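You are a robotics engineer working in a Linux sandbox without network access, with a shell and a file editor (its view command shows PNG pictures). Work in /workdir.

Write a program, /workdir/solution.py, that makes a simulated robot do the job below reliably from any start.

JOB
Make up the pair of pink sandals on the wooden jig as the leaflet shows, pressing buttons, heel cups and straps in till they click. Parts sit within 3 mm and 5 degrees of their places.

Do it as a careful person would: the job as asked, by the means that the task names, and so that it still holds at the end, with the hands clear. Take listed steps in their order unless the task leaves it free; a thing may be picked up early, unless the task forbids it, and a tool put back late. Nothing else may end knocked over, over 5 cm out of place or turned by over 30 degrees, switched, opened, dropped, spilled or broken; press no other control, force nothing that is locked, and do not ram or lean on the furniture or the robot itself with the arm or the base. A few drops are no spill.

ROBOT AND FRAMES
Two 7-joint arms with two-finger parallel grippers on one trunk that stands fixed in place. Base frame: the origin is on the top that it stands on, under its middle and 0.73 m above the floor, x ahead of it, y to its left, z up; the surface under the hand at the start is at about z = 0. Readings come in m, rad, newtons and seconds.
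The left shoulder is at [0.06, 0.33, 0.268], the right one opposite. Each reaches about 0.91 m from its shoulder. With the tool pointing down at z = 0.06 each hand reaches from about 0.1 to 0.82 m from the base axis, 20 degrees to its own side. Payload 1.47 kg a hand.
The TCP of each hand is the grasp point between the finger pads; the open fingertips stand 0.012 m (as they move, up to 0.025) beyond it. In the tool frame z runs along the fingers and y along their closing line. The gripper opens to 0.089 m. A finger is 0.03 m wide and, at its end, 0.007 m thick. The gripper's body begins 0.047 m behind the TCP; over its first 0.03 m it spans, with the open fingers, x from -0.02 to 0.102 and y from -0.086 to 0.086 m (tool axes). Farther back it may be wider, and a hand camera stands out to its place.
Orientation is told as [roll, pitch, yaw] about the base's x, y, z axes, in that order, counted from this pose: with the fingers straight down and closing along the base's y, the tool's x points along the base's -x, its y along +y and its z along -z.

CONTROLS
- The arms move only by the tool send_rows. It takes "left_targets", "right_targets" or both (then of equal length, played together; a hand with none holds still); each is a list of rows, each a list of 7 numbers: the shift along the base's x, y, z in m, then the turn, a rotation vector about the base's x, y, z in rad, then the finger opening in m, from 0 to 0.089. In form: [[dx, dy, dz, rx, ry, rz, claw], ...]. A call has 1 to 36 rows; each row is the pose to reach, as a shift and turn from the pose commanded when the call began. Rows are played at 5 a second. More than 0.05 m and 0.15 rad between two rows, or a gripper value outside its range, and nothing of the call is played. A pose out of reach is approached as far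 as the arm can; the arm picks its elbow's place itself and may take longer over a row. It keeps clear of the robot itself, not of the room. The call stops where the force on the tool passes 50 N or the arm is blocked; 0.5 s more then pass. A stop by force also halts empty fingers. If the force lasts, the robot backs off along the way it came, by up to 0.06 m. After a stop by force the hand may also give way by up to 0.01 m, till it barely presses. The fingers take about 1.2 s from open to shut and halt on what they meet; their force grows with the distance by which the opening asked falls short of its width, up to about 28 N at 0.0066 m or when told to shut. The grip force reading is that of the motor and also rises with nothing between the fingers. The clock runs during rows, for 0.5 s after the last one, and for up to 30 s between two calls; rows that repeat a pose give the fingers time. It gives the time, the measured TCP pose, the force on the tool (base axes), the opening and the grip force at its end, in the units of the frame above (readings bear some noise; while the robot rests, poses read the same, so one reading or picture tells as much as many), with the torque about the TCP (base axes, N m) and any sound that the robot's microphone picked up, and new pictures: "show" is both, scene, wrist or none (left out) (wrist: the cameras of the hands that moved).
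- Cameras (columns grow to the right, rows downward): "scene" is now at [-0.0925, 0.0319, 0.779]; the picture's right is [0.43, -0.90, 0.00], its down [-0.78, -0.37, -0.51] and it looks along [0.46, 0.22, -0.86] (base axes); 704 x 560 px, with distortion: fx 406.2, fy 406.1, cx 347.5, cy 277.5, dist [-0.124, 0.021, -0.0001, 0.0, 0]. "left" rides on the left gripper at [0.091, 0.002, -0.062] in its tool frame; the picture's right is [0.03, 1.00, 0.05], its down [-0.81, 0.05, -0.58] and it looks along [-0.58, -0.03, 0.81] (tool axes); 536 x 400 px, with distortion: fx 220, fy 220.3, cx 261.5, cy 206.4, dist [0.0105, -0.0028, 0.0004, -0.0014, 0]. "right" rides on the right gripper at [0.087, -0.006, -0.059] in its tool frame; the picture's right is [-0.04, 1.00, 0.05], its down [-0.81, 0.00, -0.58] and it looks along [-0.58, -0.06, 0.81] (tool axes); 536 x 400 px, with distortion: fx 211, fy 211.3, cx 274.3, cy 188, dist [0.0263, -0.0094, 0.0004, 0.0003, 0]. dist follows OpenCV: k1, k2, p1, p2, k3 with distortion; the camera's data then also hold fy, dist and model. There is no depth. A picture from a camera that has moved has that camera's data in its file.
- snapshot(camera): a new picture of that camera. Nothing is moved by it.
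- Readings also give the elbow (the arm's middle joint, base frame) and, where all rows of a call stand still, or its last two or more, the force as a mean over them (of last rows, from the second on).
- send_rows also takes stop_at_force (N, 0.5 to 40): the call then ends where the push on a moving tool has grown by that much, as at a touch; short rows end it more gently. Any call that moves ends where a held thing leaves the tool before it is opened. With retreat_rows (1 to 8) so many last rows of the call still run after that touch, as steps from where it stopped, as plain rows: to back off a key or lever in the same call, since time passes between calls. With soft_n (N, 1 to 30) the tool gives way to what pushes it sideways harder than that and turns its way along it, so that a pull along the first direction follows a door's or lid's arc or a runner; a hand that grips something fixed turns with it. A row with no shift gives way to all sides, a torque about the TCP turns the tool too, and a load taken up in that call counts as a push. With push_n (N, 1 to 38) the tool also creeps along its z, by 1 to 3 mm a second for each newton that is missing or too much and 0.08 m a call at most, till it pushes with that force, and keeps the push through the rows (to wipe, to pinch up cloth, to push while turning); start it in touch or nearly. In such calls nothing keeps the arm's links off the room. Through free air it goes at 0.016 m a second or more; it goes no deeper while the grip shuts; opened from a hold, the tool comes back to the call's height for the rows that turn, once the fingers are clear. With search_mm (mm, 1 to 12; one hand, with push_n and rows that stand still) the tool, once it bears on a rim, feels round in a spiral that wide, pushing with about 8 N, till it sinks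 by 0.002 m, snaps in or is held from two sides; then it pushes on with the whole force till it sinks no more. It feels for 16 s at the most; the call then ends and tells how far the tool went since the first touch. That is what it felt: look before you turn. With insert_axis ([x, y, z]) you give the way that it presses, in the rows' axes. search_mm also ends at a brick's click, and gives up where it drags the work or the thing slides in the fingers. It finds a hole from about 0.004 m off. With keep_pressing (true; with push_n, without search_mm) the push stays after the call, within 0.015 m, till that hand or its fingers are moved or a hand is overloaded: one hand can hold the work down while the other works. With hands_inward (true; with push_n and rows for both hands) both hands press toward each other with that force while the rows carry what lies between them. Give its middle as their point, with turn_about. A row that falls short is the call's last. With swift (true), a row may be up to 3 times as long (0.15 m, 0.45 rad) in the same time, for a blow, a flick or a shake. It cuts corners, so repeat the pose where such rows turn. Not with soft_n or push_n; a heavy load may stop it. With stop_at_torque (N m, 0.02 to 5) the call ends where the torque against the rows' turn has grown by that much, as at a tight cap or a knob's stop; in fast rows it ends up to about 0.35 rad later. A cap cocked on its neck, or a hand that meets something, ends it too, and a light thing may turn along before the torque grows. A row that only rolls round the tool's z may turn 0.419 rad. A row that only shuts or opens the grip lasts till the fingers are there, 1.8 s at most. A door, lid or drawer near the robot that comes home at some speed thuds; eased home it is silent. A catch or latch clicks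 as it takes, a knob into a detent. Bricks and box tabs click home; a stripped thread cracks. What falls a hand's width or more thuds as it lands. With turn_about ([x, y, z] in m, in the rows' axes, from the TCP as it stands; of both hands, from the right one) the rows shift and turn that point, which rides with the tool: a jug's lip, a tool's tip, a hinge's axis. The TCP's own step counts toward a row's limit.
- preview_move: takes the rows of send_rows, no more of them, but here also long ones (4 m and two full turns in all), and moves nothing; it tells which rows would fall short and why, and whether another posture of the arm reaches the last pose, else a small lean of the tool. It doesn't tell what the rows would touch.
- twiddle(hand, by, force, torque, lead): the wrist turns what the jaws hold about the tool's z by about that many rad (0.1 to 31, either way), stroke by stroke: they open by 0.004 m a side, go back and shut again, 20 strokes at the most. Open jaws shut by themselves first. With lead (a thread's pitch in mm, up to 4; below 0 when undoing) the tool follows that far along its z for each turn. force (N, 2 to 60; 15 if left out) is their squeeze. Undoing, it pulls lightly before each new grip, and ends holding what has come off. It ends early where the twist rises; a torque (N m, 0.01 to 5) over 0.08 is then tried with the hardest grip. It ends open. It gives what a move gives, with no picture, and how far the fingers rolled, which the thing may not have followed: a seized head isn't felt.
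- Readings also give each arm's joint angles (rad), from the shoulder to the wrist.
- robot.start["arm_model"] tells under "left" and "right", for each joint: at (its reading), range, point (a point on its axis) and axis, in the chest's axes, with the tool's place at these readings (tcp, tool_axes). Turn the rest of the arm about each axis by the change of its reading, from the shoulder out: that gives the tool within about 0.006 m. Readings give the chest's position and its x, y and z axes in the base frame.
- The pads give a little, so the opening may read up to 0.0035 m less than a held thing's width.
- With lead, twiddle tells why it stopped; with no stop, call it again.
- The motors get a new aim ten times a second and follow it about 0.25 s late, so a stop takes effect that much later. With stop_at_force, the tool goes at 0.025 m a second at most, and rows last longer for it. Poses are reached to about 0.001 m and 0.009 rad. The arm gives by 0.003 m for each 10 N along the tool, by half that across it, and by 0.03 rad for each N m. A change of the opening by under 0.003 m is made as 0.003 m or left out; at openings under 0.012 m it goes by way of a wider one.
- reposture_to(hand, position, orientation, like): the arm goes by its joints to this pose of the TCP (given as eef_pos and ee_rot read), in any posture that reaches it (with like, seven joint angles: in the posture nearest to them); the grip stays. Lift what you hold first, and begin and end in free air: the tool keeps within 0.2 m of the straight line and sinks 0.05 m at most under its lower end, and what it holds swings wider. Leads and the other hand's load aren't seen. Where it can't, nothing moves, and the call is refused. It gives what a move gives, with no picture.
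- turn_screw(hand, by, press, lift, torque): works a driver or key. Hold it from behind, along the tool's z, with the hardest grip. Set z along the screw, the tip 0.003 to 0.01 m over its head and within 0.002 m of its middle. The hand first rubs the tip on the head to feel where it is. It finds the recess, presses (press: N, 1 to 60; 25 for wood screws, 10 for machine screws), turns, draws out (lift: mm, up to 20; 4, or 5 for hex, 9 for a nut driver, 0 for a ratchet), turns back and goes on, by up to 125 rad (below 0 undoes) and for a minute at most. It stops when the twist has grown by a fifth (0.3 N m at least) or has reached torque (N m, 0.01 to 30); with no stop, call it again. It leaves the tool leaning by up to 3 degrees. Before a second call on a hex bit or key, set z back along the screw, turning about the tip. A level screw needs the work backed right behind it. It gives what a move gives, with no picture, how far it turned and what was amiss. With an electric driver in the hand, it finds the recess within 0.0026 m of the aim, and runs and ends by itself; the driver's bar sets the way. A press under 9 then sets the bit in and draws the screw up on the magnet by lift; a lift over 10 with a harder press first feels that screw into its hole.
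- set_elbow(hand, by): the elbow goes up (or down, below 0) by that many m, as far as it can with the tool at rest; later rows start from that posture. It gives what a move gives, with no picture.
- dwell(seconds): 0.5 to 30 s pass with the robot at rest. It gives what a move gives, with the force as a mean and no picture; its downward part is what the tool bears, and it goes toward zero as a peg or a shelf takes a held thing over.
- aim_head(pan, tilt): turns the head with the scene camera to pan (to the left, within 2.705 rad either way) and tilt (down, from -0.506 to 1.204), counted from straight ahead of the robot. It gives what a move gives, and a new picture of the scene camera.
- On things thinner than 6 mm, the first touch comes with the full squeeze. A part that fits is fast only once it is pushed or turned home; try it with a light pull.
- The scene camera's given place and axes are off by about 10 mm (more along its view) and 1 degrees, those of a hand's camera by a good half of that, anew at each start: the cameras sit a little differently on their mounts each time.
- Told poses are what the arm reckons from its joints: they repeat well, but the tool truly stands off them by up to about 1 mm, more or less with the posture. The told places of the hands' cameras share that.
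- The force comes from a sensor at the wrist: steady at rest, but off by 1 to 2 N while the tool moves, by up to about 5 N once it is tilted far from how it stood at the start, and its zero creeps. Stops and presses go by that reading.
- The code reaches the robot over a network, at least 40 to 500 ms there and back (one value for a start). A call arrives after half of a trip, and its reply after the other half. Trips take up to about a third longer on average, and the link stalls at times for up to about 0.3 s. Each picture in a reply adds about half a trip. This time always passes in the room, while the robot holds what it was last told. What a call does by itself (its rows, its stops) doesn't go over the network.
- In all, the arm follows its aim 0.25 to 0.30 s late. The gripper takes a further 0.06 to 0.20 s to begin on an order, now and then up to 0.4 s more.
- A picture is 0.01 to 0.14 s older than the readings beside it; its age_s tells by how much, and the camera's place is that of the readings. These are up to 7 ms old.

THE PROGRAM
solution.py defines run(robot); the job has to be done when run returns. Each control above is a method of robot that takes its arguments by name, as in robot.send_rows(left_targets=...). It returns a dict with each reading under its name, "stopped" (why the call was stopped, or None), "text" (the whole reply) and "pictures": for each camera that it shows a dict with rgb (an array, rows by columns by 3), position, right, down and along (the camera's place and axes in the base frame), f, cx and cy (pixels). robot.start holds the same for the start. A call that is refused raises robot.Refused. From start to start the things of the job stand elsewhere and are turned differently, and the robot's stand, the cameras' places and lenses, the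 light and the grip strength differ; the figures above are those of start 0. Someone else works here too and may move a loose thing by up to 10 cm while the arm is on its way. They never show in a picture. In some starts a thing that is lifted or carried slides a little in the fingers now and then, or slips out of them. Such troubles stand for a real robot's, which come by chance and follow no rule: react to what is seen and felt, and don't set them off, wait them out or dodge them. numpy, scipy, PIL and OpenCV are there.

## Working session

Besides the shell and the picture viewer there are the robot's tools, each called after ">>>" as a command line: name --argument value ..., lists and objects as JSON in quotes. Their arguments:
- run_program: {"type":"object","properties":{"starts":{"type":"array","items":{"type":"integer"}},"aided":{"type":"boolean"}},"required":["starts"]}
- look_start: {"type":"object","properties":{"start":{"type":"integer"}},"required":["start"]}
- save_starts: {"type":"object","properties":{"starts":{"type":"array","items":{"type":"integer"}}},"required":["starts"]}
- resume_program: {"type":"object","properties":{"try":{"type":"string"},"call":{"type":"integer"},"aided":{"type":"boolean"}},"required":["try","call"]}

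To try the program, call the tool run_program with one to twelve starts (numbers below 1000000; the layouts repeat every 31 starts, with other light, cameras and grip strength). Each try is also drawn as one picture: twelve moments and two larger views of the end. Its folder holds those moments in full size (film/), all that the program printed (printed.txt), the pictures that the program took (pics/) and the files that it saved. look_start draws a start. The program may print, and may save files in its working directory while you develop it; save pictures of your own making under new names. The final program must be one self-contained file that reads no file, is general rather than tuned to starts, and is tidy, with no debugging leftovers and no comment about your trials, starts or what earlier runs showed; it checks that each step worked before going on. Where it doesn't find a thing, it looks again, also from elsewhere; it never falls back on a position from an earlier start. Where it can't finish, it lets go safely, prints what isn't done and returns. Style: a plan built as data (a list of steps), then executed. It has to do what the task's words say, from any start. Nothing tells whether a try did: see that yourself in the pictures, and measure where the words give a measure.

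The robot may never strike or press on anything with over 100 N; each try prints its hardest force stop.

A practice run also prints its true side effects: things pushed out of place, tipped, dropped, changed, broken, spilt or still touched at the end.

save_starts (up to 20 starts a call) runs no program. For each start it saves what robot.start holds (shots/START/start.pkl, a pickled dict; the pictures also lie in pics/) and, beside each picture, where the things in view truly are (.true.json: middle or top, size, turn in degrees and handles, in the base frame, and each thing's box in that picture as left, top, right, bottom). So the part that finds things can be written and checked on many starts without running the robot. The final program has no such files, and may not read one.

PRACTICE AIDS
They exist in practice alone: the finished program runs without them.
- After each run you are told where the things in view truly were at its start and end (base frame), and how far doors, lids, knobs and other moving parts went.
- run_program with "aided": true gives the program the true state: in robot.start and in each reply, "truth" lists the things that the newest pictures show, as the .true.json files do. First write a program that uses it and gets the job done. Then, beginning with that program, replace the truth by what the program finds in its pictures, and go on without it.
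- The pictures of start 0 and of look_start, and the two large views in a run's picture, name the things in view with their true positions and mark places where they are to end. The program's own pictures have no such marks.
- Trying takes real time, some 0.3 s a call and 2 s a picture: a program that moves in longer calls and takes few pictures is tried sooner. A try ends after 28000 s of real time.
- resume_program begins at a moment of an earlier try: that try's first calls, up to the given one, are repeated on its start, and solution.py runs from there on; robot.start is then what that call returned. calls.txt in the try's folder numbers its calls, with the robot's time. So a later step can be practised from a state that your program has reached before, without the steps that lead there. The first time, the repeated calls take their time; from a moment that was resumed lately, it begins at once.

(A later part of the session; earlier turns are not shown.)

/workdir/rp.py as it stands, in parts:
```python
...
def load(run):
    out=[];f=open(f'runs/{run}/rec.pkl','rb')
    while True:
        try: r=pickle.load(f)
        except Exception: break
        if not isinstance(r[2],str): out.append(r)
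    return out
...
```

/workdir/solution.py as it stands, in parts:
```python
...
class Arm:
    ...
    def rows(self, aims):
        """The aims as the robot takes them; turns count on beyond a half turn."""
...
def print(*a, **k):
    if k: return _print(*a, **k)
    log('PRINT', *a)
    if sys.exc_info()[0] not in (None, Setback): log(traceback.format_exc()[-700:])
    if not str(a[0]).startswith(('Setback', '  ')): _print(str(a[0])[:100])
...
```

```bash
cd /workdir && grep -n "passed its limit\|284" runs/055_start185/log.txt | cut -c1-300 | head; cat c.py; cat lg.py; cat rp.py
```

```text
262:[508 t610]   > heard: snap | stopped in row 5 (left hand): the force on the tool passed its limit at 284 N (the readings are from after the stop); the commanded pose is now the measured one
import sys, rp, numpy as np
np.set_printoptions(suppress=True,precision=3,linewidth=200)
R=rp.load(sys.argv[1]); h=sys.argv[2]
for n in map(int,sys.argv[3:]):
    name,kw,r=R[n]
    print(n,name,{k:(np.array(v)[-1],len(v)) if 'targets' in k else v for k,v in kw.items()})
    if 't' in r: print('  ',r['t'],r[h+'_eef_pos'],r[h+'_ee_rot'],r[h+'_joint angles'],r[h+'_ft_force'],r['stopped'])
    else: print('  ',r['text'][:300])
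import sys,re
# lg.py run [from to] [-a]: compact log; default only problems
a=[x for x in sys.argv[1:] if x!='-a'];full='-a' in sys.argv or len(a)>1;lo,hi=(int(a[1]),int(a[2])) if len(a)>2 else (0,1e9)
seen={};step='';n=0
for l in open(f'runs/{a[0]}/log.txt'):
    m=re.match(r'\[(\d+) t\d+\] (.*)',l)
    if not m: print(l.rstrip()[:160]);continue
    k,s=int(m[1]),re.sub(' +',' ',m[2]).replace('[ ','[').replace(' ]',']').replace('np.float64','')
    s=re.sub(r'stopped in row \d+ \(\w+ hand\): ','',s);s=re.sub(r'; the commanded pose.*','',s);s=re.sub(r'row (\d+)(, \d+)*, (\d+) \(row \d+:',r'\1-\3 (',s)
    s=re.sub(r'( \| )?hardest press of base, trunk or arm so far: \d+ N','',s)
    if s.strip()=='>' or not lo<=k<=hi or 'as much as was asked' in s: continue
    if not full:
        if s.startswith('====='): step=s[6:].replace('the ','').replace(' sandal','');continue
        if not s.startswith(('PRINT','real','stock','!','REF')): continue
        s=s.replace('PRINT ','').replace('Setback: ','')+(' <'+step+'>' if step else '');step=''
    key=re.sub(r'[-\d. ]+','',s)
    if s.startswith('>') or not full:
        seen[key]=seen.get(key,0)+1
        if seen[key]>3: continue
    print(k,s[:170]);n+=1
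    if n>70: print('...');break
import pickle,sys,cv2,numpy as np
def load(run):
    out=[];f=open(f'runs/{run}/rec.pkl','rb')
    while True:
        try: r=pickle.load(f)
        except Exception: break
        if not isinstance(r[2],str): out.append(r)
    return out
if __name__=='__main__':
    # rp.py run cols scale calls...
    R=load(sys.argv[1]);cols=int(sys.argv[2]);sc=float(sys.argv[3]);ims=[]
    for n in map(int,sys.argv[4:]):
        while not R[n][2].get('pictures'): n-=1
        im=list(R[n][2]['pictures'].values())[0]['rgb'][...,::-1].copy();im=cv2.resize(im,(int(536*sc),int(400*sc)),interpolation=cv2.INTER_CUBIC if sc>1 else cv2.INTER_AREA)
        cv2.putText(im,str(n),(4,16),0,.55,(0,255,255),2);ims.append(im)
    ims+=[ims[0]*0]*(-len(ims)%cols);cv2.imwrite('v/a.png',np.vstack([np.hstack(ims[i:i+cols]) for i in range(0,len(ims),cols)]))
```

```bash
cd /workdir && cat src/20_arm.py
```

```text
# ---------------------------------------------------------------- arms

DOWN = np.diag([-1.0, 1.0, -1.0])
WRIST = 0.247  # from the TCP back to the wrist's knuckle
SAG = 0.05  # how far the elbow may sink on the way
GIVE = 0.27 * MM  # how far the wrist yields to each newton along the tool
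JOINT_GIVE = np.array([0.75, 0.8, 1.6, 1.6, 1.6, 1, 0]) * 1e-3  # how far the joints yield to each newton metre


class Setback(Exception):
    """An action did not go as it should; the step is begun again from a fresh look."""


def flipped(joints):
    """Whether the wrist is turned over, so that it bulges out beyond the hand."""
    return joints[5] < 0 and abs(joints[4]) > np.pi / 2


def plain(joints):
    """Of the two sets of shoulder angles for one posture, that with the upper arm less rolled."""
    other = np.r_[wrapped(joints[:3] * (1, -1, 1) + (np.pi, 0, np.pi)), joints[3:]]
    return other if abs(joints[2]) > np.pi / 2 else joints


class Arm:
    """One arm with its camera. Poses are true ones: the readings, corrected by the calibration."""

    def __init__(self, robot, name):
        self.robot, self.name = robot, name
        start = robot.start
        chest = frame(start["chest position"], np.array(start["chest axes"]).T)
        model = start["arm_model"][name]
        self.zero, self.limits = np.array(model["at"]), np.array(model["range"]).T + [[0.07], [-0.07]]
        self.pivots, self.axes = apply(chest, model["point"]), unit(model["axis"] @ chest[:3, :3].T)
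        self.home = chest @ frame(model["tcp"], rot(rotvec(np.array(model["tool_axes"]).T)))
        self.shoulder = self.pivots[0]
        self.joint_errors, self.gains = np.zeros(7), np.ones(3, np.float32)
        self.clicks = self.losses = self.free_readings = 0
        self.read(start)
        self.aim, self.claw = self.told, min(self.opening, WIDE_OPEN)
        self.mount = self.told_mount = inv(self.told) @ told_camera(start["pictures"][name])

    def read(self, reply):
        self.joints = np.array(reply[self.name + "_joint angles"])
        turn = Rotation.from_euler("xyz", reply[self.name + "_ee_rot"]).as_matrix()
        self.told = frame(reply[self.name + "_eef_pos"], turn @ DOWN)
        self.opening, self.squeeze = reply[self.name + "_width"], reply[self.name + "_gripper_force"]
        self.force = np.array(reply[self.name + "_ft_force"])
        self.stopped = reply["stopped"] or ("the arm fell short" if "out of reach" in reply["text"] else None)
        self.clicks += any(sound in str(reply.get("heard")) for sound in ("snap", "click"))
        self.losses += "left the tool" in str(self.stopped)

    @property
    def pose(self):
        return nudged(self.told, self.chain(self.joints)[2] @ self.joint_errors)

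    def chain(self, joints):
        """The tool's pose, the joints' places and the Jacobian at these joint angles."""
        turn, shift, pivots, axes = np.eye(3), np.zeros(3), np.zeros((7, 3)), np.zeros((7, 3))
        for k in range(7):
            pivots[k], axes[k] = turn @ self.pivots[k] + shift, turn @ self.axes[k]
            turn = turn @ rot(self.axes[k] * (joints[k] - self.zero[k]))
            shift = pivots[k] - turn @ self.pivots[k]
        tool = frame(shift, turn) @ self.home
        return tool, pivots, np.r_[np.cross(axes, tool[:3, 3] - pivots).T, axes.T]

    def solve(self, goal, joints):
        """Joint angles for the goal, found from the given ones with the elbow kept up; or None."""
        low, high = self.limits
        joints = np.clip(plain(joints), low, high)
        for count in range(40):
            tool, _, jacobian = self.chain(joints)
            weights = np.array([1, 1, 1, .2, .2, .2])
            error, jacobian = gap(goal, tool) * weights, jacobian * weights[:, None]
            wish = -0.5 * joints[2] * np.eye(7)[2] * (count < 20)
            for _ in range(2):
                step = wish + jacobian.T @ np.linalg.solve(jacobian @ jacobian.T + 1e-4 * np.eye(6),
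                                                           error - jacobian @ wish)
                held = ((joints <= low) & (step < 0)) | ((joints >= high) & (step > 0))
                jacobian[:, held] = 0
            if abs(step).max() < 0.002:
                break
            joints = np.clip(joints + step * min(1, 0.5 / abs(step).max()), low, high)
        return joints if norm(error) < 0.001 else None

    def strain(self, tools):
        """A rough cost of each tool pose: the arm stretched or folded, or the wrist near the end of its roll."""
        axis = tools[..., :3, 2]
        knuckle = tools[..., :3, 3] - WRIST * axis - self.shoulder
        outward = unit(knuckle * (1, 1, 0))
        outward = unit(outward - axis * (outward * axis).sum(-1, keepdims=True))
        stretch, roll = norm(knuckle - 0.076 * outward, axis=-1), (tools[..., :3, 0] * outward).sum(-1)
        return (np.interp(stretch, (0.155, 0.182, 0.26, 0.56, 0.655), (3, 0.6, 0, 0, 0.6), np.inf, np.inf)
                + np.interp(roll, (-0.98, -0.85), (0.6, 0)))

    def intrusion(self, points):
        """For each set of points on this hand, how deep the deepest lies in the head's post or an arm's stand."""
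        other_arm = self.shoulder[:2] * (1, -1), np.interp(points[..., 2], (0.1, 0.18), (0.065, 0.125))
        posts = (self.shoulder[:2], 0.065), ((0, 0), 0.06), other_arm
        return np.max([(radius - norm(points[..., :2] - place, axis=-1)).max(-1) for place, radius in posts], 0)

    def posture(self, goal):
        """Comfortable joint angles for the goal, or None."""
        if np.isinf(self.strain(goal)):
            return None
        heading = bearing(apply(goal, -Z * WRIST) - self.shoulder)
        seed = np.array([heading * self.axes[0, 2], 0.2, 0, 2, 0, 1.2, 0])
        roll = wrapped(bearing(goal[:3, 0]) - bearing(self.chain(seed)[0][:3, 0]))
        roll *= np.sign(self.chain(seed)[2][5, 6])
        rolls = [roll] if abs(roll) < 2.2 else [roll, roll - np.sign(roll) * 2 * np.pi]
        found = [self.solve(goal, np.r_[seed[:6], roll]) for roll in rolls]
        found = [q for q in found if q is not None and q[3] > 0.62 and abs(q[4]) < 2.2 and not flipped(q)]
        return min(found, key=lambda q: abs(q[2]) + 0.06 * abs(q[6] - self.joints[6]), default=None)

    def curves(self, goal, joints):
        """Two ways to the goal: level, with the tool turning about the vertical, and the way of the joints."""
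        if (start := self.solve(self.pose, self.joints)) is None:
            start = plain(self.joints)
        count = int(max(abs(joints - start).max() / 0.08, norm(gap(goal, self.pose)[:3]) / 0.016)) + 3
        jointed = np.array([self.pose] + [self.chain(q)[0] for q in np.linspace(start, joints, count)[1:-1]] + [goal])
        yaw = sum(gap(b, a)[5] for a, b in itertools.pairwise(jointed))
        *_, sine, cosine = Rotation.from_rotvec(gap(goal, self.pose)[3:]).as_quat()
        yaw += wrapped(2 * np.arctan2(sine, cosine) - yaw)
        tilt, level = rotvec(rot(-Z * yaw) @ goal[:3, :3] @ self.pose[:3, :3].T), jointed.copy()
        level[:, :3, :3] = [rot(Z * yaw * share) @ rot(tilt * share) for share in np.linspace(0, 1, count)]
        level[:, :3, :3] @= self.pose[:3, :3]
        level[:, :3, 3] += WRIST * (level - jointed)[:, :3, 2]
        level[:, 2, 3] = np.linspace(self.pose[2, 3], goal[2, 3], count)
        return level, jointed

    def aims(self, legs, pace):
        """Aims at even steps along each leg, which is a pose to go straight to or a curve of poses."""
        error = self.chain(self.joints)[2] @ self.joint_errors
        aims = [self.aim]
        for leg in legs:
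            knots = [aims[-1]] + [nudged(pose, -error) for pose in np.reshape(leg, (-1, 4, 4))]
            steps = np.array([gap(b, a) for a, b in itertools.pairwise(knots)])
            lengths = np.maximum(norm(steps[:, :3], axis=1) / pace, norm(steps[:, 3:], axis=1) / 0.145) + 1e-6
            ends = np.r_[0, np.cumsum(lengths)]
            for station in np.linspace(0, ends[-1], int(ends[-1]) + 2)[1:]:
                k = np.searchsorted(ends, station) - 1
                aims.append(nudged(knots[k], steps[k] * (station - ends[k]) / lengths[k]))
        return aims[1:] or aims

    def rows(self, aims):
        """The aims as the robot takes them; turns count on beyond a half turn."""
        rows, last = [], np.zeros(3)
        for aim in aims:
            shift, turn = np.split(gap(aim, self.aim), 2)
            last = turn - 2 * np.pi * unit(turn) * (norm(turn - last) > np.pi)
            rows.append([*shift.tolist(), *last.tolist(), self.claw])
        return {self.name + "_targets": rows}

    def move(self, *legs, claw=None, pace=0.048, rest=0, **options):
        """Moves along the legs, then stands for rest rows; tells whether it got through without a stop."""
        if claw is not None:
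            self.claw = float(np.clip(claw, 0, WIDE_OPEN))
        aims = self.aims(legs, pace)
        return self.play(aims + aims[-1:] * rest, **options)

    def play(self, aims, **options):
        for first in range(0, len(aims), 36):
            batch = aims[first:first + 36]
            self.read(self.robot.send_rows(**self.rows(batch), **options))
            self.track(batch[-1])
            if self.stopped:
                return False
        return True

    def track(self, aim):
        """Keeps up with the commanded pose, which the robot doesn't tell: a mean of where the free tool stands."""
        lag = gap(self.told, aim)
        if self.stopped or norm((lag - self.yielding(self.force))[:3]) > 0.006:
            self.aim, self.free_readings = nudged(self.told, -self.yielding(self.force)), 0
        elif norm(self.force) < 3:
            self.free_readings += 1
            self.aim = nudged(aim, lag / min(self.free_readings, 5))
        else:
            self.aim = aim

    def yielding(self, force):
        """The step by which the tool gives way to a force."""
        jacobian, axis = self.chain(self.joints)[2], self.told[:3, 2]
        return jacobian @ (JOINT_GIVE * (force @ jacobian[:3])) + np.r_[GIVE * (force @ axis) * axis, 0, 0, 0]

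    def shifted(self, by, push=0):
        """A leg that moves the commanded pose by a vector, and then on so as to push down so many newtons harder."""
        goal = nudged(self.aim, gap(self.pose, self.told) + np.r_[by, 0, 0, 0])
        return [goal, nudged(goal, self.yielding(-Z * push))]

    def dab(self, leg):
        """Goes along the leg and, after a moment, straight back."""
        aims = self.aims([leg], 0.012)
        self.play([*aims, aims[-1], self.aim])

    def settle(self, goal):
        """Goes to a goal close by, and makes up for what the joints fall short of it sideways."""
        through = self.move(goal, pace=0.01)
        for _ in range(3):
            miss = gap(goal, self.pose)[:3] * (1, 1, 0)
            through = through and (norm(miss) < 0.4 * MM or self.move(self.shifted(0.8 * miss)))
        if not through:
            raise Setback(self.stopped)

    def sag(self, joints):
        """How far the elbow is below the highest place that it could swing to."""
        pivots = self.chain(joints)[1] - self.shoulder
        line = unit(pivots[5])
        spoke = pivots[3] - line * (pivots[3] @ line)
        return norm(spoke) * norm(line[:2]) - spoke[2]

    def raise_elbow(self):
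        if (sag := self.sag(self.joints)) > SAG / 2:
            self.read(self.robot.set_elbow(hand=self.name, by=float(sag)))
            self.track(self.aim)

    def course(self, aims):
        """The postures in which the arm will come to the aims, one after the other."""
        joints, postures = self.joints, []
        for aim in aims:
            for _ in range(2):
                tool, _, jacobian = self.chain(joints)
                joints = joints + np.linalg.pinv(jacobian, 1e-3) @ gap(aim, tool)
            postures.append(joints)
        return postures

    def cruise(self, legs, pace):
        """Goes along the legs till the elbow, which drifts on the way, needs raising; tells whether it arrived."""
        aims, limit = self.aims(legs, pace), self.sag(self.joints) + SAG
        count = next((k for k, joints in enumerate(self.course(aims), 1) if self.sag(joints) > limit), len(aims))
        if not self.play(aims[:count]):
            raise Setback(self.stopped)
        return count == len(aims)

    def can_follow(self, *legs):
        aims = self.aims(legs, 0.048)
        return "fall short" not in self.robot.preview_move(**self.rows(aims[::-(len(aims) // 36 + 1)][::-1]))["text"]

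    def would_flip(self, legs):
        return flipped(self.course(self.aims(legs, 0.048))[-1])

    def swing(self, goal, joints):
        """Goes to the goal by the joints, into the posture nearest to the given one."""
        angles = Rotation.from_matrix(goal[:3, :3] @ DOWN).as_euler("xyz")
        self.read(self.robot.reposture_to(hand=self.name, position=goal[:3, 3].tolist(),
                                          orientation=angles.tolist(), like=joints.tolist()))
        self.aim, self.free_readings = goal, 2

    def lookout(self, heading, distance, turn, lean, height):
        """A tool pose by its place about the arm's stand; angles are in degrees."""
        place = self.shoulder * (1, 1, 0) + rot(Z * heading * DEG) @ (distance, 0, height)
        return frame(place, rot(Z * (heading + turn) * DEG) @ rot(Y * lean * DEG) @ DOWN)

    def aloft(self, pose, height):
        """The pose lifted to a height, upright, and at an easy distance from the arm's stand."""
        place = self.shoulder + 0.36 * unit((apply(pose, -0.2 * Z) - self.shoulder) * (1, 1, 0))
        return at_height(frame(place, levelling(-pose[:3, 2]) @ pose[:3, :3]), height)

    def facing(self, target, distance, yaw, lean):
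        """The tool pose in which the camera looks at the target, leaning from straight down toward yaw."""
        axis = self.mount[:3, 2]
        turn = rot(Z * yaw) @ rot(Y * (np.arctan2(-axis[0], axis[2]) - lean)) @ DOWN
        return frame(target - turn @ apply(self.mount, Z * distance), turn)

    def look(self):
        return View(self, self.robot.snapshot(camera=self.name)["pictures"][self.name])
```

```bash
cd /workdir && python lg.py 055_start185 440 530 | cut -c1-200; python c.py 055_start185 left 505 506 507 508 509 | cut -c1-260
```

```text
441 route 0.321 None 0.002
444 confirm button 0.941 30 [-0.16 -0.58 -0.01 -0.04 0.11 -0.] vs truth [0.06 0.12 0.73] 0
448 down [0.2 0.36 -0.09 -2.58 -0.87 5.7] [0.3 -0.3 0.6]
450 grip 24.079 24.0 [0.2 0.1 0.4]
453 held button 0.908 0.935 [0.07 0.1 -0.05 0.03 -3.83 0.]
454 route 0.125 button 0.001
456 held button 0.96 0.974 [0.05 0.13 -0.03 -0.2 -3.25 0.]
456 confirm footbed 0.855 207 [0.57 -0.57 -0.09 0.01 0. 1.08] vs truth [-0.3 -0.1 0.96] 0
458 held button 0.898 0.932 [0.15 0.11 -0.03 -0.04 -4.57 0.]
458 confirm footbed 0.803 229 [-0.03 0.22 -0.03 0. -0. -0.57] vs truth [-0.33 0.12 0.93] 0
463 push button 1.5 3.487 [0.13 -0.19 3.49] [-1.9 0. 4.9]
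467 confirm button 0.925 31 [0.95 0.04 -0.5 -0.36 -1.77 0.] vs truth [1.33 0.19 2.58] 0
467 seated 3.056 [1.06 -0.22 2.99 -2.78 -0.86 0.55]
467 ===== press the button of the left sandal
469 route 0.125 None 0.0
473  > heard: snap
473 dab 1
474 ===== place the button of the right sandal
474 transfer button left True 1.12 [0.36 0.1 -0.] [0.38 0.21 0.04] 0.024 1.149 0.067
475 route 0.124 None 0.0
478 confirm button 0.83 30 [0.24 0.73 -0.01 -0.23 0.21 0.] vs truth [0.08 0.38 0.86] 0
482 down [-0.08 0.43 -0.39 1.54 -0.26 0.5] [0.2 -0.2 0.3]
484 grip 24.079 24.0 [0.3 -0.3 0.7]
487 held button 0.949 0.962 [-0.11 -0.12 -0.08 0.46 -2.38 -0.]
488 route 0.128 button 0.0
490 held button 0.92 0.923 [-0.05 -0.06 0.01 -0.13 1.5 0.]
490 confirm footbed 0.918 404 [-0.54 0.06 0.04 -0.03 -0.03 -2.31] vs truth [-0.08 0.19 0.73] 0
492 held button 0.934 0.934 [0.1 -0.17 0.05 0.36 -0.09 -0.]
492 confirm footbed 0.935 369 [0.13 0.28 -0.01 -0. 0. 0.47] vs truth [0.05 0.48 0.72] 0
497 push button 1.5 1.652 [0.03 -0.19 1.65] [0.1 -0.6 0.6]
501 confirm button 0.962 31 [0.16 0.01 -0.08 1.49 1.62 0.] vs truth [-0.12 0.53 1.02] 0
501 seated 1.633 [0.19 -0.11 1.57 4.44 1.5 -0.96]
501 ===== press the button of the right sandal
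503 route 0.124 None 0.004
508  > heard: snap | the force on the tool passed its limit at 284 N (the readings are from after the stop)
508 dab 1
509 ===== place the button of the right sandal
509 transfer button left False 3.438 [0.08 0.16 -0.] [0.39 0.08 -0.01] 0.024 44.019 45.0
510 route 0.126 None 0.002
513 confirm button 0.909 27 [1.4 0.11 0.04 -0.08 0. 0.] vs truth [-0.32 -0.19 0.89] 0
517 down [-0. -0.13 -0.17 -0.62 1.97 -1.07] [0. -0.3 0.1]
519 grip 24.079 24.0 [0.2 0. 0.7]
522 held button 0.874 0.951 [0. -0.32 -0.11 -0.14 0.01 -0.]
523  > left hand would fall short: row 31 (row 31: the arm would meet the robot's body; short by 0.041 m and 0.14 rad; another posture of the arm reaches the last pose)
524 route 0.094 button 0.0
526 held button 0.961 0.982 [-0.17 -0.38 -0.13 -0.11 0.75 0.]
528 set -1.617 [0.77 -0.29 -0.13 -2.63 1.48 -0.71] [0.4 -0.2 0.7]
505 send_rows {'left_targets': (array([0., 0., 0., 0., 0., 0., 0.]), 3)}
   606.3 [0.3787, 0.2122, 0.0887] [0.002, -0.005, -2.486] [-0.234, -0.216, 0.607, 2.684, 0.215, 0.649, 0.848] [0.3, -0.1, 0.0] None
506 send_rows {'left_targets': (array([ 0.   , -0.   , -0.01 ,  0.001, -0.001, -0.001,  0.   ]), 2)}
   607.3 [0.3789, 0.212, 0.078] [0.0, -0.005, -2.487] [-0.243, -0.18, 0.618, 2.691, 0.192, 0.607, 0.866] [0.4, -0.1, 0.3] None
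507 send_rows {'left_targets': (array([ 0., -0.,  0., -0., -0.,  0.,  0.]), 1)}
   608.0 [0.3791, 0.212, 0.0783] [0.002, -0.005, -2.486] [-0.243, -0.18, 0.618, 2.693, 0.192, 0.607, 0.864] [0.3, -0.3, 0.2] None
508 send_rows {'left_targets': (array([0., 0., 0., 0., 0., 0., 0.]), 5)}
   609.6 [0.3781, 0.2106, 0.073] [-0.004, 0.004, -2.485] [-0.244, -0.162, 0.63, 2.698, 0.168, 0.581, 0.895] [-2.1, 0.7, 5.9] stopped in row 5 (left hand): the force on the tool passed its limit at 284 N (the readings are from after the stop); the commanded pos
509 send_rows {'left_targets': (array([ 0.002,  0.001,  0.023, -0.007,  0.001, -0.002,  0.   ]), 2)}
   610.5 [0.3807, 0.2118, 0.0943] [0.002, -0.003, -2.491] [-0.227, -0.229, 0.599, 2.674, 0.213, 0.67, 0.843] [0.2, -0.1, 0.1] None
```

```bash
cd /workdir && cat mk.sh; cat dev/cyc3.py; grep -n -i -A8 "def button" src/11_shapes.py; for r in runs/0{24,32,34,35,36,37,51,52,54,55}_start*; do echo -n "${r#runs/}:$(grep -c 'left the fingers\|PRINT.*left the tool' $r/log.txt)/$(grep -c '! slid' $r/log.txt) "; done | sed 's/_start/_/g'
```

```text
{ echo "SEED=$1; PHASES=$2; UP=[.008,-.007,.021,-.019,-.02,0]; HOME=[.2938,.1071,.0796]"; cat dev/cyc3.py; } > solution.py
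import numpy as np
np.set_printoptions(suppress=True, precision=1)
def run(robot):
    rng = np.random.default_rng(SEED)
    def go(a, c): return robot.send_rows(left_targets=[[*map(float, p), c] for p in a])
    Z = np.array([0, 0, 1., 0, 0, 0]); up0 = np.array(UP); R0 = np.array(robot.start['left_ee_rot'])
    from scipy.spatial.transform import Rotation as Ro
    def to(r, p): return np.r_[p - np.array(r['left_eef_pos']), (Ro.from_euler('xyz', R0) * Ro.from_euler('xyz', r['left_ee_rot']).inv()).as_rotvec()]
    r = go([.008 * Z], 0.)
    for name, c, off, share, n in PHASES:
        home = np.array(HOME) + off; up = up0 + share * np.array([0, -1., 0, 0, 0, 0])
        r = go([to(r, np.r_[home[:2], HOME[2] + .008]) * s for s in (.33, .66, 1, 1, 1)], c)
        r = go([np.r_[home - r['left_eef_pos'], 0, 0, 0]], c)
        for k in range(n):
            d = np.r_[home - r['left_eef_pos'] + np.r_[rng.normal(0, .0004, 2), 0], 0, 0, 0]
            r = go([d - up * s for s in (0, .25, .5, .75, 1)], c)
            if k in (0, n - 1) or r.get('heard'): print(name, k, (r['left_eef_pos'] - home) * 1000, r['left_ft_force'], r['left_wrist_torque'], r['left_ee_rot'], r['left_width'], r.get('heard'))
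            way = 'down'
            if not r['stopped']: r = go([up * .6, up], c); way = 'up'
            if r['stopped']:
                print('STOP', name, k, way, r['t'], r['stopped'][11:80]); r = go([.015 * Z], c)
                if 'limit' in r['text'] or int((__import__('re').findall(r'at (\d+) N', str(r['text'])) or [0])[0]) > 150: pass
                r = go([to(r, home + [0, 0, .008])], c); r = go([to(r, home)], c)
        r = go([np.r_[0, 0, HOME[2] + .008 - home[2], 0, 0, 0]], c)
87:def button_shape():
88-    profile = (0, 11.4), (7, 11.4), (9, 8), (9.7, 3)
89-    return Shape([("teal", [circle(0, 0, z, radius, 20) for z, radius in profile])],
90-                 [("hole", circle(0, 0, 0, 3.35)[::-1])])
91-
92-
93-# Shapes by kind and side; the side is 0 for parts that fit either sandal.
94-SHAPES = {(kind, side): sole_shape(kind, side) for kind in SOLES for side in SIDES}
95-SHAPES.update({(kind, 0): strap_shape(kind) for kind in STRAPS})
024_100:1/3 024_120:3/1 024_93:0/2 024_94:3/4 024_95:1/2 024_97:0/0 024_98:4/1 024_99:3/2 032_102:1/1 032_103:0/0 032_104:1/0 034_106:0/4 034_107:0/0 034_108:0/1 034_109:1/0 034_110:0/1 035_138:0/7 035_141:2/2 036_111:2/1 036_112:0/0 036_113:0/0 036_114:1/0 036_115:2/1 036_116:0/1 037_117:2/2 037_119:0/0 037_121:2/1 037_122:1/0 037_144:0/0 037_145:0/2 051_133:0/0 051_134:1/0 051_139:0/0 051_140:0/0 051_148:1/0 051_150:0/0 051_176:3/2 052_139:1/0 052_150:2/2 052_155:2/1 052_156:1/1 052_157:2/0 052_158:4/3 052_159:2/1 052_160:3/0 052_161:1/0 052_162:0/3 052_163:0/0 052_182:1/0 054_139:1/0 054_161:1/1 054_166:1/0 054_167:0/0 054_168:1/2 054_169:2/0 054_172:2/0 054_173:0/0 054_174:1/0 054_175:0/0 054_177:0/1 054_178:1/0 055_139:1/0 055_174:2/2 055_178:1/0 055_180:2/0 055_183:0/0 055_184:0/0 055_185:0/1 
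```

```bash
cd /workdir && cat > mk2.py <<'E'
import sys,rp,numpy as np
# mk2.py RUN first dab claw repeats : replays recorded rows with another opening, repeats the dab
R=rp.load(sys.argv[1]);a,b=int(sys.argv[2]),int(sys.argv[3]);claw=float(sys.argv[4]);n=int(sys.argv[5])
C=[{k:[[round(x,5) for x in r[:6]]+[claw] for r in v] if 'targets' in k else v for k,v in R[i][1].items()} for i in range(a,b+1) if R[i][0]=='send_rows']
open('solution.py','w').write(f'''import numpy as np
np.set_printoptions(suppress=True, precision=1)
C={C}
def run(robot):
    for c in C[:-1]: r=robot.send_rows(**c)
    key=list(C[-1])[0];h=key.split('_')[0];home=np.array(r[h+'_eef_pos']);rows=C[-1][key]
    for k in range({n}):
        r=robot.send_rows(**C[-1])
        if r.get('heard') or r['stopped']: print(k,r.get('heard'),str(r['stopped'])[11:90])
        if r['stopped']: r=robot.send_rows(**{{key:[[*map(float,home-r[h+'_eef_pos']),0,0,0,{claw}]]}})
    r=robot.send_rows(**{{key:rows[:-1]}},show='wrist')
    print((r[h+'_eef_pos']-home)*1000,r[h+'_ft_force'],r[h+'_width'],r['stopped'])
''')
E
python c.py 055_start185 left 502 503 504 | cut -c1-200; python mk2.py 055_start185 502 508 0.009 20
```

```text
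502 send_rows {'left_targets': (array([0., 0., 0., 0., 0., 0., 0.]), 1)}
   604.3 [0.3794, 0.2109, 0.1168] [-0.004, -0.002, -2.522] [-0.213, -0.298, 0.583, 2.649, 0.236, 0.761, 0.798] [0.4, -0.1, 0.0] None
503 preview_move {'left_targets': (array([ 0.   ,  0.001, -0.029, -0.003, -0.002,  0.035,  0.   ]), 1)}
   every row is in reach
504 send_rows {'left_targets': (array([ 0.   ,  0.001, -0.029, -0.003, -0.002,  0.035,  0.   ]), 1)}
   605.1 [0.3786, 0.2122, 0.0886] [0.0, -0.007, -2.485] [-0.234, -0.216, 0.609, 2.683, 0.213, 0.651, 0.848] [0.1, -0.1, -0.1] None
```

>>> resume_program --try "055_start185" --call 501

```text
start 185: the program ran to its end; ended at 641 s after 26 calls; force stops 0; side effects: sa pad0 l is still touched; picture: runs/056_start185/film.png
truly, at the start (base frame, m): left black outsole middle [0.202, 0.432, 0.01], turned -6.0 degrees; left cork midsole middle [0.237, -0.107, -0.002], turned -25.0 degrees; left cream footbed middle [0.455, 0.648, -0.004], turned -4.0 degrees; right black outsole middle [0.21, 0.266, 0.01], turned -112.0 degrees; right cork midsole middle [0.335, 0.009, -0.002], turned 168.0 degrees; right cream footbed middle [0.419, 0.549, -0.004], turned 170.0 degrees; teal cushion button middle [0.359, 0.097, -0.004], turned -67.0 degrees; pink heel cup middle [0.496, 0.431, 0.013], turned -122.0 degrees; pink buckle strap middle [0.616, 0.681, 0.001], turned 136.0 degrees; pink flower strap middle [0.765, 0.54, 0.002], turned -100.0 degrees; teal cushion button middle [0.287, 0.268, -0.004], turned 50.0 degrees; teal cushion button middle [0.082, 0.162, -0.004], turned 39.0 degrees; pink heel cup middle [0.487, 0.056, 0.018], turned -14.0 degrees; pink buckle strap middle [0.282, 0.141, 0.001], turned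 127.0 degrees; pink flower strap middle [0.529, -0.142, 0.002], turned -87.0 degrees; blue hand screw middle [0.529, 0.821, 0.032], turned -104.0 degrees
truly, at the end (base frame, m): left black outsole middle [0.469, 0.318, 0.025], turned -14.0 degrees; left cork midsole middle [0.468, 0.318, 0.022], turned -14.0 degrees; left cream footbed middle [0.469, 0.318, 0.034], turned -13.0 degrees; right black outsole middle [0.439, 0.196, 0.025], turned -14.0 degrees; right cork midsole middle [0.439, 0.196, 0.023], turned -14.0 degrees; right cream footbed middle [0.439, 0.196, 0.034], turned -14.0 degrees; teal cushion button middle [0.379, 0.211, 0.044], turned 86.0 degrees; teal cushion button middle [0.409, 0.333, 0.044], turned 124.0 degrees; pink heel cup middle [0.496, 0.431, 0.013], turned -122.0 degrees; pink flower strap middle [0.765, 0.54, 0.002], turned -100.0 degrees; teal cushion button middle [0.082, 0.162, -0.004], turned 39.0 degrees; pink heel cup middle [0.487, 0.056, 0.018], turned -14.0 degrees; pink buckle strap middle [0.282, 0.141, 0.001], turned 127.0 degrees; pink flower strap middle [0.529, -0.142, 0.002], turned -87.0 degrees; finisher leaflet middle [0.49, -0.568, 0.117], turned -104.0 degrees; sandal leaflet middle [0.681, 0.203, 0.117], turned -104.0 degrees
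0 snap 
[-0.8  0.  -5.2] [0.2, 0.0, 33.1] 0.0092 None
```

```bash
cd /workdir && python mk2.py 055_start185 502 508 0 20; python c.py 037_start117 left 409 410 411 412 413 414 415 416 | cut -c1-170
```

```text
409 snapshot {'camera': 'left'}
   taken
410 preview_move {'left_targets': (array([ 0.   ,  0.   , -0.032, -0.004,  0.003,  0.004,  0.   ]), 1)}
   every row is in reach
411 send_rows {'left_targets': (array([ 0.   ,  0.   , -0.032, -0.004,  0.003,  0.004,  0.   ]), 1)}
   558.4 [0.294, 0.1063, 0.0894] [-0.005, 0.0, -3.028] [0.674, -0.237, 0.096, 2.738, 0.033, 0.646, 0.853] [0.0, -0.2, 0.1] None
412 send_rows {'left_targets': (array([0., 0., 0., 0., 0., 0., 0.]), 3)}
   559.8 [0.2939, 0.1064, 0.0894] [-0.005, 0.0, -3.028] [0.674, -0.239, 0.096, 2.74, 0.033, 0.644, 0.853] [0.3, -0.1, 0.2] None
413 send_rows {'left_targets': (array([ 0.   ,  0.   , -0.01 , -0.001,  0.001,  0.002,  0.   ]), 1)}
   560.7 [0.2945, 0.1066, 0.0791] [-0.005, 0.0, -3.028] [0.67, -0.206, 0.098, 2.749, 0.03, 0.602, 0.853] [0.4, -0.8, 0.2] None
414 send_rows {'left_targets': (array([-0.,  0.,  0., -0.,  0., -0.,  0.]), 1)}
   561.6 [0.2938, 0.1071, 0.0796] [-0.005, 0.0, -3.028] [0.67, -0.209, 0.098, 2.751, 0.03, 0.604, 0.853] [0.3, -0.7, 0.2] None
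415 send_rows {'left_targets': (array([-0.008,  0.007, -0.021,  0.019,  0.02 ,  0.   ,  0.   ]), 4)}
   563.1 [0.293, 0.1081, 0.0741] [-0.002, -0.004, -3.025] [0.668, -0.195, 0.098, 2.759, 0.037, 0.581, 0.852] [-1.1, -0.8, 31.5] None
416 send_rows {'left_targets': (array([ 0.008, -0.007,  0.036, -0.02 , -0.019,  0.002,  0.   ]), 2)}
   564.1 [0.3006, 0.1044, 0.0794] [-0.002, -0.021, -3.016] [0.663, -0.18, 0.087, 2.719, 0.054, 0.616, 0.831] [-2.2, -0.7, 5.4] stopped in row 2 (left hand): the force on 
```

>>> resume_program --try "055_start185" --call 501

```text
start 185: the program ran to its end; ended at 641 s after 26 calls; force stops 0; side effects: sa pad0 l is still touched; picture: runs/057_start185/film.png
truly, at the start (base frame, m): left black outsole middle [0.202, 0.432, 0.01], turned -6.0 degrees; left cork midsole middle [0.237, -0.107, -0.002], turned -25.0 degrees; left cream footbed middle [0.455, 0.648, -0.004], turned -4.0 degrees; right black outsole middle [0.21, 0.266, 0.01], turned -112.0 degrees; right cork midsole middle [0.335, 0.009, -0.002], turned 168.0 degrees; right cream footbed middle [0.419, 0.549, -0.004], turned 170.0 degrees; teal cushion button middle [0.359, 0.097, -0.004], turned -67.0 degrees; pink heel cup middle [0.496, 0.431, 0.013], turned -122.0 degrees; pink buckle strap middle [0.616, 0.681, 0.001], turned 136.0 degrees; pink flower strap middle [0.765, 0.54, 0.002], turned -100.0 degrees; teal cushion button middle [0.287, 0.268, -0.004], turned 50.0 degrees; teal cushion button middle [0.082, 0.162, -0.004], turned 39.0 degrees; pink heel cup middle [0.487, 0.056, 0.018], turned -14.0 degrees; pink buckle strap middle [0.282, 0.141, 0.001], turned 127.0 degrees; pink flower strap middle [0.529, -0.142, 0.002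], turned -87.0 degrees; blue hand screw middle [0.529, 0.821, 0.032], turned -104.0 degrees
truly, at the end (base frame, m): left black outsole middle [0.469, 0.318, 0.025], turned -14.0 degrees; left cork midsole middle [0.468, 0.318, 0.022], turned -14.0 degrees; left cream footbed middle [0.469, 0.318, 0.034], turned -13.0 degrees; right black outsole middle [0.44, 0.197, 0.025], turned -13.0 degrees; right cork midsole middle [0.44, 0.197, 0.023], turned -13.0 degrees; right cream footbed middle [0.439, 0.197, 0.034], turned -14.0 degrees; teal cushion button middle [0.38, 0.211, 0.044], turned 86.0 degrees; teal cushion button middle [0.409, 0.333, 0.044], turned 124.0 degrees; pink heel cup middle [0.496, 0.431, 0.013], turned -122.0 degrees; pink flower strap middle [0.765, 0.54, 0.002], turned -100.0 degrees; teal cushion button middle [0.082, 0.162, -0.004], turned 39.0 degrees; pink heel cup middle [0.487, 0.056, 0.018], turned -14.0 degrees; pink buckle strap middle [0.282, 0.141, 0.001], turned 127.0 degrees; pink flower strap middle [0.529, -0.142, 0.002], turned -87.0 degrees; finisher leaflet middle [0.49, -0.568, 0.117], turned -104.0 degrees; sandal leaflet middle [0.681, 0.203, 0.117], turned -104.0 degrees
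0 snap 
[-1.5  0.1 -5.7] [-2.1, 1.1, 34.5] 0.0 None
```

```bash
cd /workdir; sh mk.sh 3 "[('apart',.009,np.array([0,0,0.]),0,25),('closed',0.,np.array([0,0,0.]),0,25)]"
```

```text
(no output)
```

>>> resume_program --try "037_start117" --call 414

```text
start 117: the program crashed; ended at 562 s after 0 calls; force stops 0; side effects: the hand isn't clear of sa footbed l; picture: runs/058_start117/film.png
truly, at the start (base frame, m): left black outsole middle [0.263, 0.208, 0.013], turned 0.0 degrees; left cork midsole middle [0.242, 0.339, 0.001], turned 6.0 degrees; left cream footbed middle [0.223, 0.425, -0.001], turned 11.0 degrees; right black outsole middle [0.21, -0.148, 0.013], turned -165.0 degrees; right cork midsole middle [0.337, -0.218, 0.001], turned 3.0 degrees; right cream footbed middle [0.277, -0.343, -0.001], turned -8.0 degrees; teal cushion button middle [0.09, 0.209, -0.001], turned -120.0 degrees; teal cushion button middle [0.11, 0.074, -0.001], turned -11.0 degrees; pink heel cup middle [0.419, 0.252, 0.02], turned 6.0 degrees; pink buckle strap middle [0.488, 0.489, 0.004], turned -176.0 degrees; pink flower strap middle [0.552, 0.355, 0.005], turned -22.0 degrees; teal cushion button middle [0.112, -0.004, -0.001], turned 53.0 degrees; teal cushion button middle [0.167, -0.003, -0.001], turned -141.0 degrees; pink heel cup middle [0.554, -0.262, 0.016], turned -79.0 degrees; pink buckle strap middle [0.656, -0.293, 0.004], turned -180.0 degrees; pink flower strap middle [0.369, -0.098, 0.005], turned -31.0 degrees
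truly, at the end (base frame, m): left black outsole middle [0.354, 0.113, 0.027], turned 6.0 degrees; left cork midsole middle [0.354, 0.112, 0.025], turned 6.0 degrees; left cream footbed middle [0.353, 0.112, 0.036], turned 6.0 degrees; right black outsole middle [0.366, -0.007, 0.027], turned 6.0 degrees; right cork midsole middle [0.366, -0.007, 0.025], turned 6.0 degrees; right cream footbed middle [0.367, -0.007, 0.036], turned 6.0 degrees; teal cushion button middle [0.295, 0.107, 0.047], turned -49.0 degrees; teal cushion button middle [0.11, 0.074, -0.001], turned -11.0 degrees; pink heel cup middle [0.419, 0.252, 0.02], turned 6.0 degrees; pink buckle strap middle [0.488, 0.489, 0.004], turned -176.0 degrees; pink flower strap middle [0.552, 0.355, 0.005], turned -22.0 degrees; teal cushion button middle [0.112, -0.004, -0.001], turned 53.0 degrees; teal cushion button middle [0.167, -0.003, -0.001], turned -141.0 degrees; pink heel cup middle [0.554, -0.262, 0.016], turned -79.0 degrees; pink buckle strap middle [0.656, -0.293, 0.004], turned -180.0 degrees; pink flower strap middle [0.369, -0.098, 0.005], turned -31.0 degrees
Traceback (most recent call last):
  File "solution.py", line 1, in <module>
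    SEED=3; PHASES=[('apart',.009,np.array([0,0,0.]),0,25),('closed',0.,np.array([0,0,0.]),0,25)]; UP=[.008,-.007,.021,-.019,-.02,0]; HOME=[.2938,.1071,.0796]
                                  ^^
NameError: name 'np' is not defined
```

```bash
cd /workdir && sh mk.sh 3 "[('apart',.009,[0,0,0.],0,25),('closed',0.,[0,0,0.],0,25)]"
```

```text
(no output)
```

>>> resume_program --try "037_start117" --call 414

```text
start 117: the program ran to its end; ended at 718 s after 110 calls; force stops 1, the hardest at 133 N; side effects: the hand isn't clear of sa pad0 l; picture: runs/059_start117/film.png
truly, at the start (base frame, m): left black outsole middle [0.263, 0.208, 0.013], turned 0.0 degrees; left cork midsole middle [0.242, 0.339, 0.001], turned 6.0 degrees; left cream footbed middle [0.223, 0.425, -0.001], turned 11.0 degrees; right black outsole middle [0.21, -0.148, 0.013], turned -165.0 degrees; right cork midsole middle [0.337, -0.218, 0.001], turned 3.0 degrees; right cream footbed middle [0.277, -0.343, -0.001], turned -8.0 degrees; teal cushion button middle [0.09, 0.209, -0.001], turned -120.0 degrees; teal cushion button middle [0.11, 0.074, -0.001], turned -11.0 degrees; pink heel cup middle [0.419, 0.252, 0.02], turned 6.0 degrees; pink buckle strap middle [0.488, 0.489, 0.004], turned -176.0 degrees; pink flower strap middle [0.552, 0.355, 0.005], turned -22.0 degrees; teal cushion button middle [0.112, -0.004, -0.001], turned 53.0 degrees; teal cushion button middle [0.167, -0.003, -0.001], turned -141.0 degrees; pink heel cup middle [0.554, -0.262, 0.016], turned -79.0 degrees; pink buckle strap middle [0.656, -0.293, 0.004], turned -180.0 degrees; pink flower strap middle [0.369, -0.098, 0.005], turned -31.0 degrees
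truly, at the end (base frame, m): left black outsole middle [0.355, 0.113, 0.027], turned 6.0 degrees; left cork midsole middle [0.355, 0.113, 0.025], turned 6.0 degrees; left cream footbed middle [0.355, 0.113, 0.036], turned 5.0 degrees; right black outsole middle [0.366, -0.007, 0.027], turned 6.0 degrees; right cork midsole middle [0.366, -0.007, 0.025], turned 6.0 degrees; right cream footbed middle [0.367, -0.007, 0.036], turned 6.0 degrees; teal cushion button middle [0.296, 0.107, 0.046], turned -56.0 degrees; teal cushion button middle [0.11, 0.074, -0.001], turned -11.0 degrees; pink heel cup middle [0.419, 0.252, 0.02], turned 6.0 degrees; pink buckle strap middle [0.488, 0.489, 0.004], turned -176.0 degrees; teal cushion button middle [0.112, -0.004, -0.001], turned 53.0 degrees; teal cushion button middle [0.167, -0.003, -0.001], turned -141.0 degrees; pink heel cup middle [0.554, -0.262, 0.016], turned -79.0 degrees; pink buckle strap middle [0.656, -0.293, 0.004], turned -180.0 degrees; pink flower strap middle [0.369, -0.098, 0.005], turned -31.0 degrees; sandal leaflet middle [0.593, 0.078, 0.12], turned -84.0 degrees
apart 0 [-0.2  0.1 -5.6] [-0.8, -1.0, 31.2] [0.1, 0.05, 0.03] [-0.009, -0.006, -3.021] 0.0088 snap
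apart 24 [-2.   1.3 -5.5] [-1.0, -1.2, 31.4] [0.05, 0.02, 0.04] [-0.003, -0.003, -3.025] 0.0088 None
closed 0 [-1.3  1.2 -5.7] [-1.3, 1.2, 32.4] [0.17, -0.05, 0.03] [-0.012, 0.0, -3.028] 0.0 None
STOP closed 2 up 649.8 row 1 (left hand): the force on the tool passed its limit at 133 N (t
closed 24 [-2.   1.8 -5.7] [-2.5, 0.3, 31.0] [0.07, 0.04, 0.05] [-0.014, -0.002, -3.021] 0.0 None
```

```bash
cd /workdir; sed -n 1,86p src/11_shapes.py; sed -n 96,140p src/11_shapes.py
```

```text
# The kit at scale 1, in mm, for the left sandal: x runs from the heel to the toe, y to the outer side.
OUTLINE = np.array([
    (-87.3, 1.0), (-85.2, 11.5), (-79.4, 20.4), (-70.5, 26.4), (-60, 27.9), (-45, 28.4), (-30, 29.3),
    (-15, 29.8), (-2, 31.1), (12, 33.5), (28, 35.2), (43, 34.8), (57.1, 30.8), (70.3, 23.2), (80.4, 13.6),
    (85.8, 4.6), (87.7, -4), (85.7, -12.9), (79.3, -21.4), (68.2, -29), (55.1, -33.6), (41, -35.3),
    (27, -33.9), (12, -30.1), (0.1, -26), (-9, -23.5), (-17, -23), (-30, -24.3), (-45, -25.8), (-60, -26.3),
    (-70.6, -25.1), (-79.7, -18.8), (-85.3, -9.7)])
THICKNESS = {"jig": 14.0, "rack": 12.6, "outsole": 8.3, "midsole": 12.8, "footbed": 8.8}
DOWELS, DOWEL_TOP = [(-58.1, 0.7), (18.3, 0.7)], 36.4
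JIG_SIZE, RACK_SIZE, SANDAL_OFFSET = (210.3, 236.2), (71.6, 266.5), 59.95
LEAFLET_SIZE = 147, 415, 269  # how far it leans back, its width and its height
PINS, PIN_HEIGHT = [(-91.5, 1), (-61.7, 32), (-61.7, -30.5), (36.5, 39.3), (36.5, -39.3), (92, -4)], 11
TAB_DEPTH, CUP_RADIUS, CUP_TAB = 7.6, 20.85, 17.85
STRAPS = {"buckle strap": dict(at=(-6.8, 3.25), span=20.87, rise=35.9, top=44.5),
          "flower strap": dict(at=(42.15, -0.2), span=28.68, rise=23.6, top=33.6)}
SOLES = ("outsole", "midsole", "footbed")
UPPERS = ("heel cup", "buckle strap", "flower strap")
LEFT, RIGHT = SIDES = 1, -1


def outline(side):
    """The sole's rim as a smooth loop that begins and ends at the heel."""
    ahead = np.roll(OUTLINE, -1, 0)
    halfway = (9 * (OUTLINE + ahead) - np.roll(OUTLINE, 1, 0) - np.roll(ahead, -1, 0)) / 16
    return np.stack([halfway, ahead], 1).reshape(-1, 2) * (1, side)


def sole_shape(kind, side):
    rim, top = outline(side), THICKNESS[kind]
    body = [[(*a, 0), (*a, top), (*b, top), (*b, 0)] for a, b in zip(rim[:len(OUTLINE)], rim[::-1])]
    if kind == "outsole":
        profile = (top, 3.05), (DOWEL_TOP - 2.5, 3.05), (DOWEL_TOP, 2)
        dowels = [("dowel", [circle(x, y * side, z, radius, 10) for z, radius in profile]) for x, y in DOWELS]
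        return Shape([("black", body)] + dowels)
    holes = [circle(x, y * side, top, 3.35) for x, y in DOWELS]
    if kind == "footbed":
        x, y = DOWELS[0]
        holes.append(oblong(x - CUP_RADIUS, y * side, top, 3.8, 10.8))
        for sign in (1, -1):
            holes.append(oblong(x + CUP_TAB, y * side + sign * CUP_RADIUS, top, 10.8, 3.8))
            holes += [oblong(strap["at"][0], strap["at"][1] * side + sign * strap["span"], top, 14.8, 3.8)
                      for strap in STRAPS.values()]
    return Shape([("cork" if kind == "midsole" else "cream", body)], [("hole", hole) for hole in holes])


def jig_shape():
    top = THICKNESS["jig"]
    lines = [("line", [(x, y + side * SANDAL_OFFSET, top) for x, y in outline(side)[::-side]]) for side in SIDES]
    pins = [("unseen", [circle(x, (y + SANDAL_OFFSET) * side, z, 3, 6) for z in (top, top + PIN_HEIGHT)])
            for x, y in PINS for side in SIDES]
    return Shape([("wood", [oblong(-0.3, 0, z, *JIG_SIZE) for z in (0, top)])] + pins, lines)


def tab(x, y, length, width):
    taper = (2.6, 2) if length > width else (2, 2.6)
    return "pink", [oblong(x, y, 0, length, width), oblong(x, y, -4.6, length, width),
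                    oblong(x, y, -TAB_DEPTH, length - taper[0], width - taper[1])]


def strap_shape(kind):
    span, rise, top = (STRAPS[kind][key] for key in ("span", "rise", "top"))
    angles = np.linspace(0, np.pi, 23)
    arch = np.c_[np.cos(angles), np.sin(angles)]
    arch /= (abs(arch) ** 2.5).sum(1, keepdims=True) ** 0.4
    normals = unit(np.sign(arch) * abs(arch) ** 1.5 / (span, rise))
    band = [[(x, *(point + normal * out)) for x, out, _ in oblong(0, 0, 0, 19, 4.2)]
            for point, normal in zip(arch * (span, rise), normals)]
    if kind == "buckle strap":
        ornament = "gold", [oblong(0, 0, z, 17.9, 19.3) for z in (37, top)]
    else:
        ornament = "white", [circle(0, 0, z, radius, 12) for z, radius in ((25.9, 10.6), (32.2, 10.6), (top, 8.2))]
    return Shape([("pink", band), ornament, tab(0, span, 13.9, 3.3), tab(0, -span, 13.9, 3.3)])


def cup_shape():
    angles = np.r_[0, 0, np.linspace(0, np.pi, 15), np.pi, np.pi] + np.pi / 2
    normals = np.c_[np.cos(angles), np.sin(angles)]
    path = normals * CUP_RADIUS + np.outer(np.r_[24, 12, np.zeros(15), 12, 24], (1, 0))
    heights = np.interp(path[:, 0], (-CUP_RADIUS, 0, 24), (34.6, 29.7, 17.8))
    wall = [[(*(point + normal * out), z)
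             for z, out in ((0, -2.2), (0, 2.1), (top - 2.1, 1.9), (top, 2.1), (top, -1.8), (top - 2.1, -2))]
            for point, normal, top in zip(path, normals, heights)]
    return Shape([("pink pink white white white pink", wall), tab(-CUP_RADIUS, 0, 3.2, 10),
                  tab(CUP_TAB, CUP_RADIUS, 10, 3.2), tab(CUP_TAB, -CUP_RADIUS, 10, 3.2)])


SHAPES.update({("heel cup", 0): cup_shape(), ("button", 0): button_shape(), ("jig", 0): jig_shape()})
SHAPES["rack", 0] = Shape([("wood", [oblong(0, 0, z, *RACK_SIZE) for z in (0, THICKNESS["rack"])])])
SHAPES["leaflet", 0] = Shape([("white", [oblong(x + 2, 0, z, 4, LEAFLET_SIZE[1])
                                         for x, z in ((0, 0), LEAFLET_SIZE[::2])])])

WIDE_OPEN = 0.089
PLAY = 5 * MM  # between a part and each finger that is about to close on it


def fingertip(opening):
    """How far beyond the TCP the fingers end: they swing forward on their links as they close."""
    return np.sqrt(0.055 ** 2 - (opening / 2 - 0.009) ** 2) - 0.030


def hand_shape(opening):
    """What the gripper hides from its own camera, in the tool's frame."""
    tip, inner = fingertip(opening) / MM, opening / MM / 2
    lofts = [("unseen", [oblong(0, 0, -44, 44, 70), oblong(0, 0, -70, 70, 100), oblong(0, 0, -130, 80, 110)])]
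    for sign in (1, -1):
        profile = (tip + 1.5, 0, 8), (tip - 18, 0, 10), (tip - 30, 0, 17), (tip - 52, 0, 35), (tip - 68, -20, 35)
        finger = [oblong(0, sign * (inner + (a + b) / 2), z, 33, b - a + 1) for z, a, b in profile]
        lofts.append(("unseen", finger + [oblong(0, sign * 35, -95, 33, 60)]))
    return Shape(lofts)


def hand_points(width):
    """Points on the fingers, as they close on this width, and on the rest of the hand, in the tool's frame."""
    tip, inner, play = fingertip(width) / MM, width / MM / 2, PLAY / MM

    def section(back, thickness, across, along):
        return [(x, sign * (inner + y), tip - back) for sign in (1, -1)
                for y in np.linspace(play + thickness, 1, across) for x in np.linspace(-15, 15, along)]

    fingers = section(0, 7.5, 4, 9) + section(8, 8.5, 3, 3) + section(18, 10, 3, 3) + section(30, 17, 3, 3)
    body = section(41, 28, 2, 3) + section(52, 41, 3, 3) + section(68, 41, 1, 3)
    body += oblong(0, 0, -47, 40, 60) + oblong(0, 0, -72, 60, 100) + oblong(0, 0, -100, 40, 130)
    body += [point for z in (-95, -130, -170, -210, -250, -295) for point in circle(0, 0, z, 42, 8)]
    body += oblong(93, 0, -48, 26, 32) + oblong(103, 0, -72, 36, 32) + [(93, 0, -45), (70, 0, -75)]
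    return np.array(fingers) * MM, np.array(body) * MM
```

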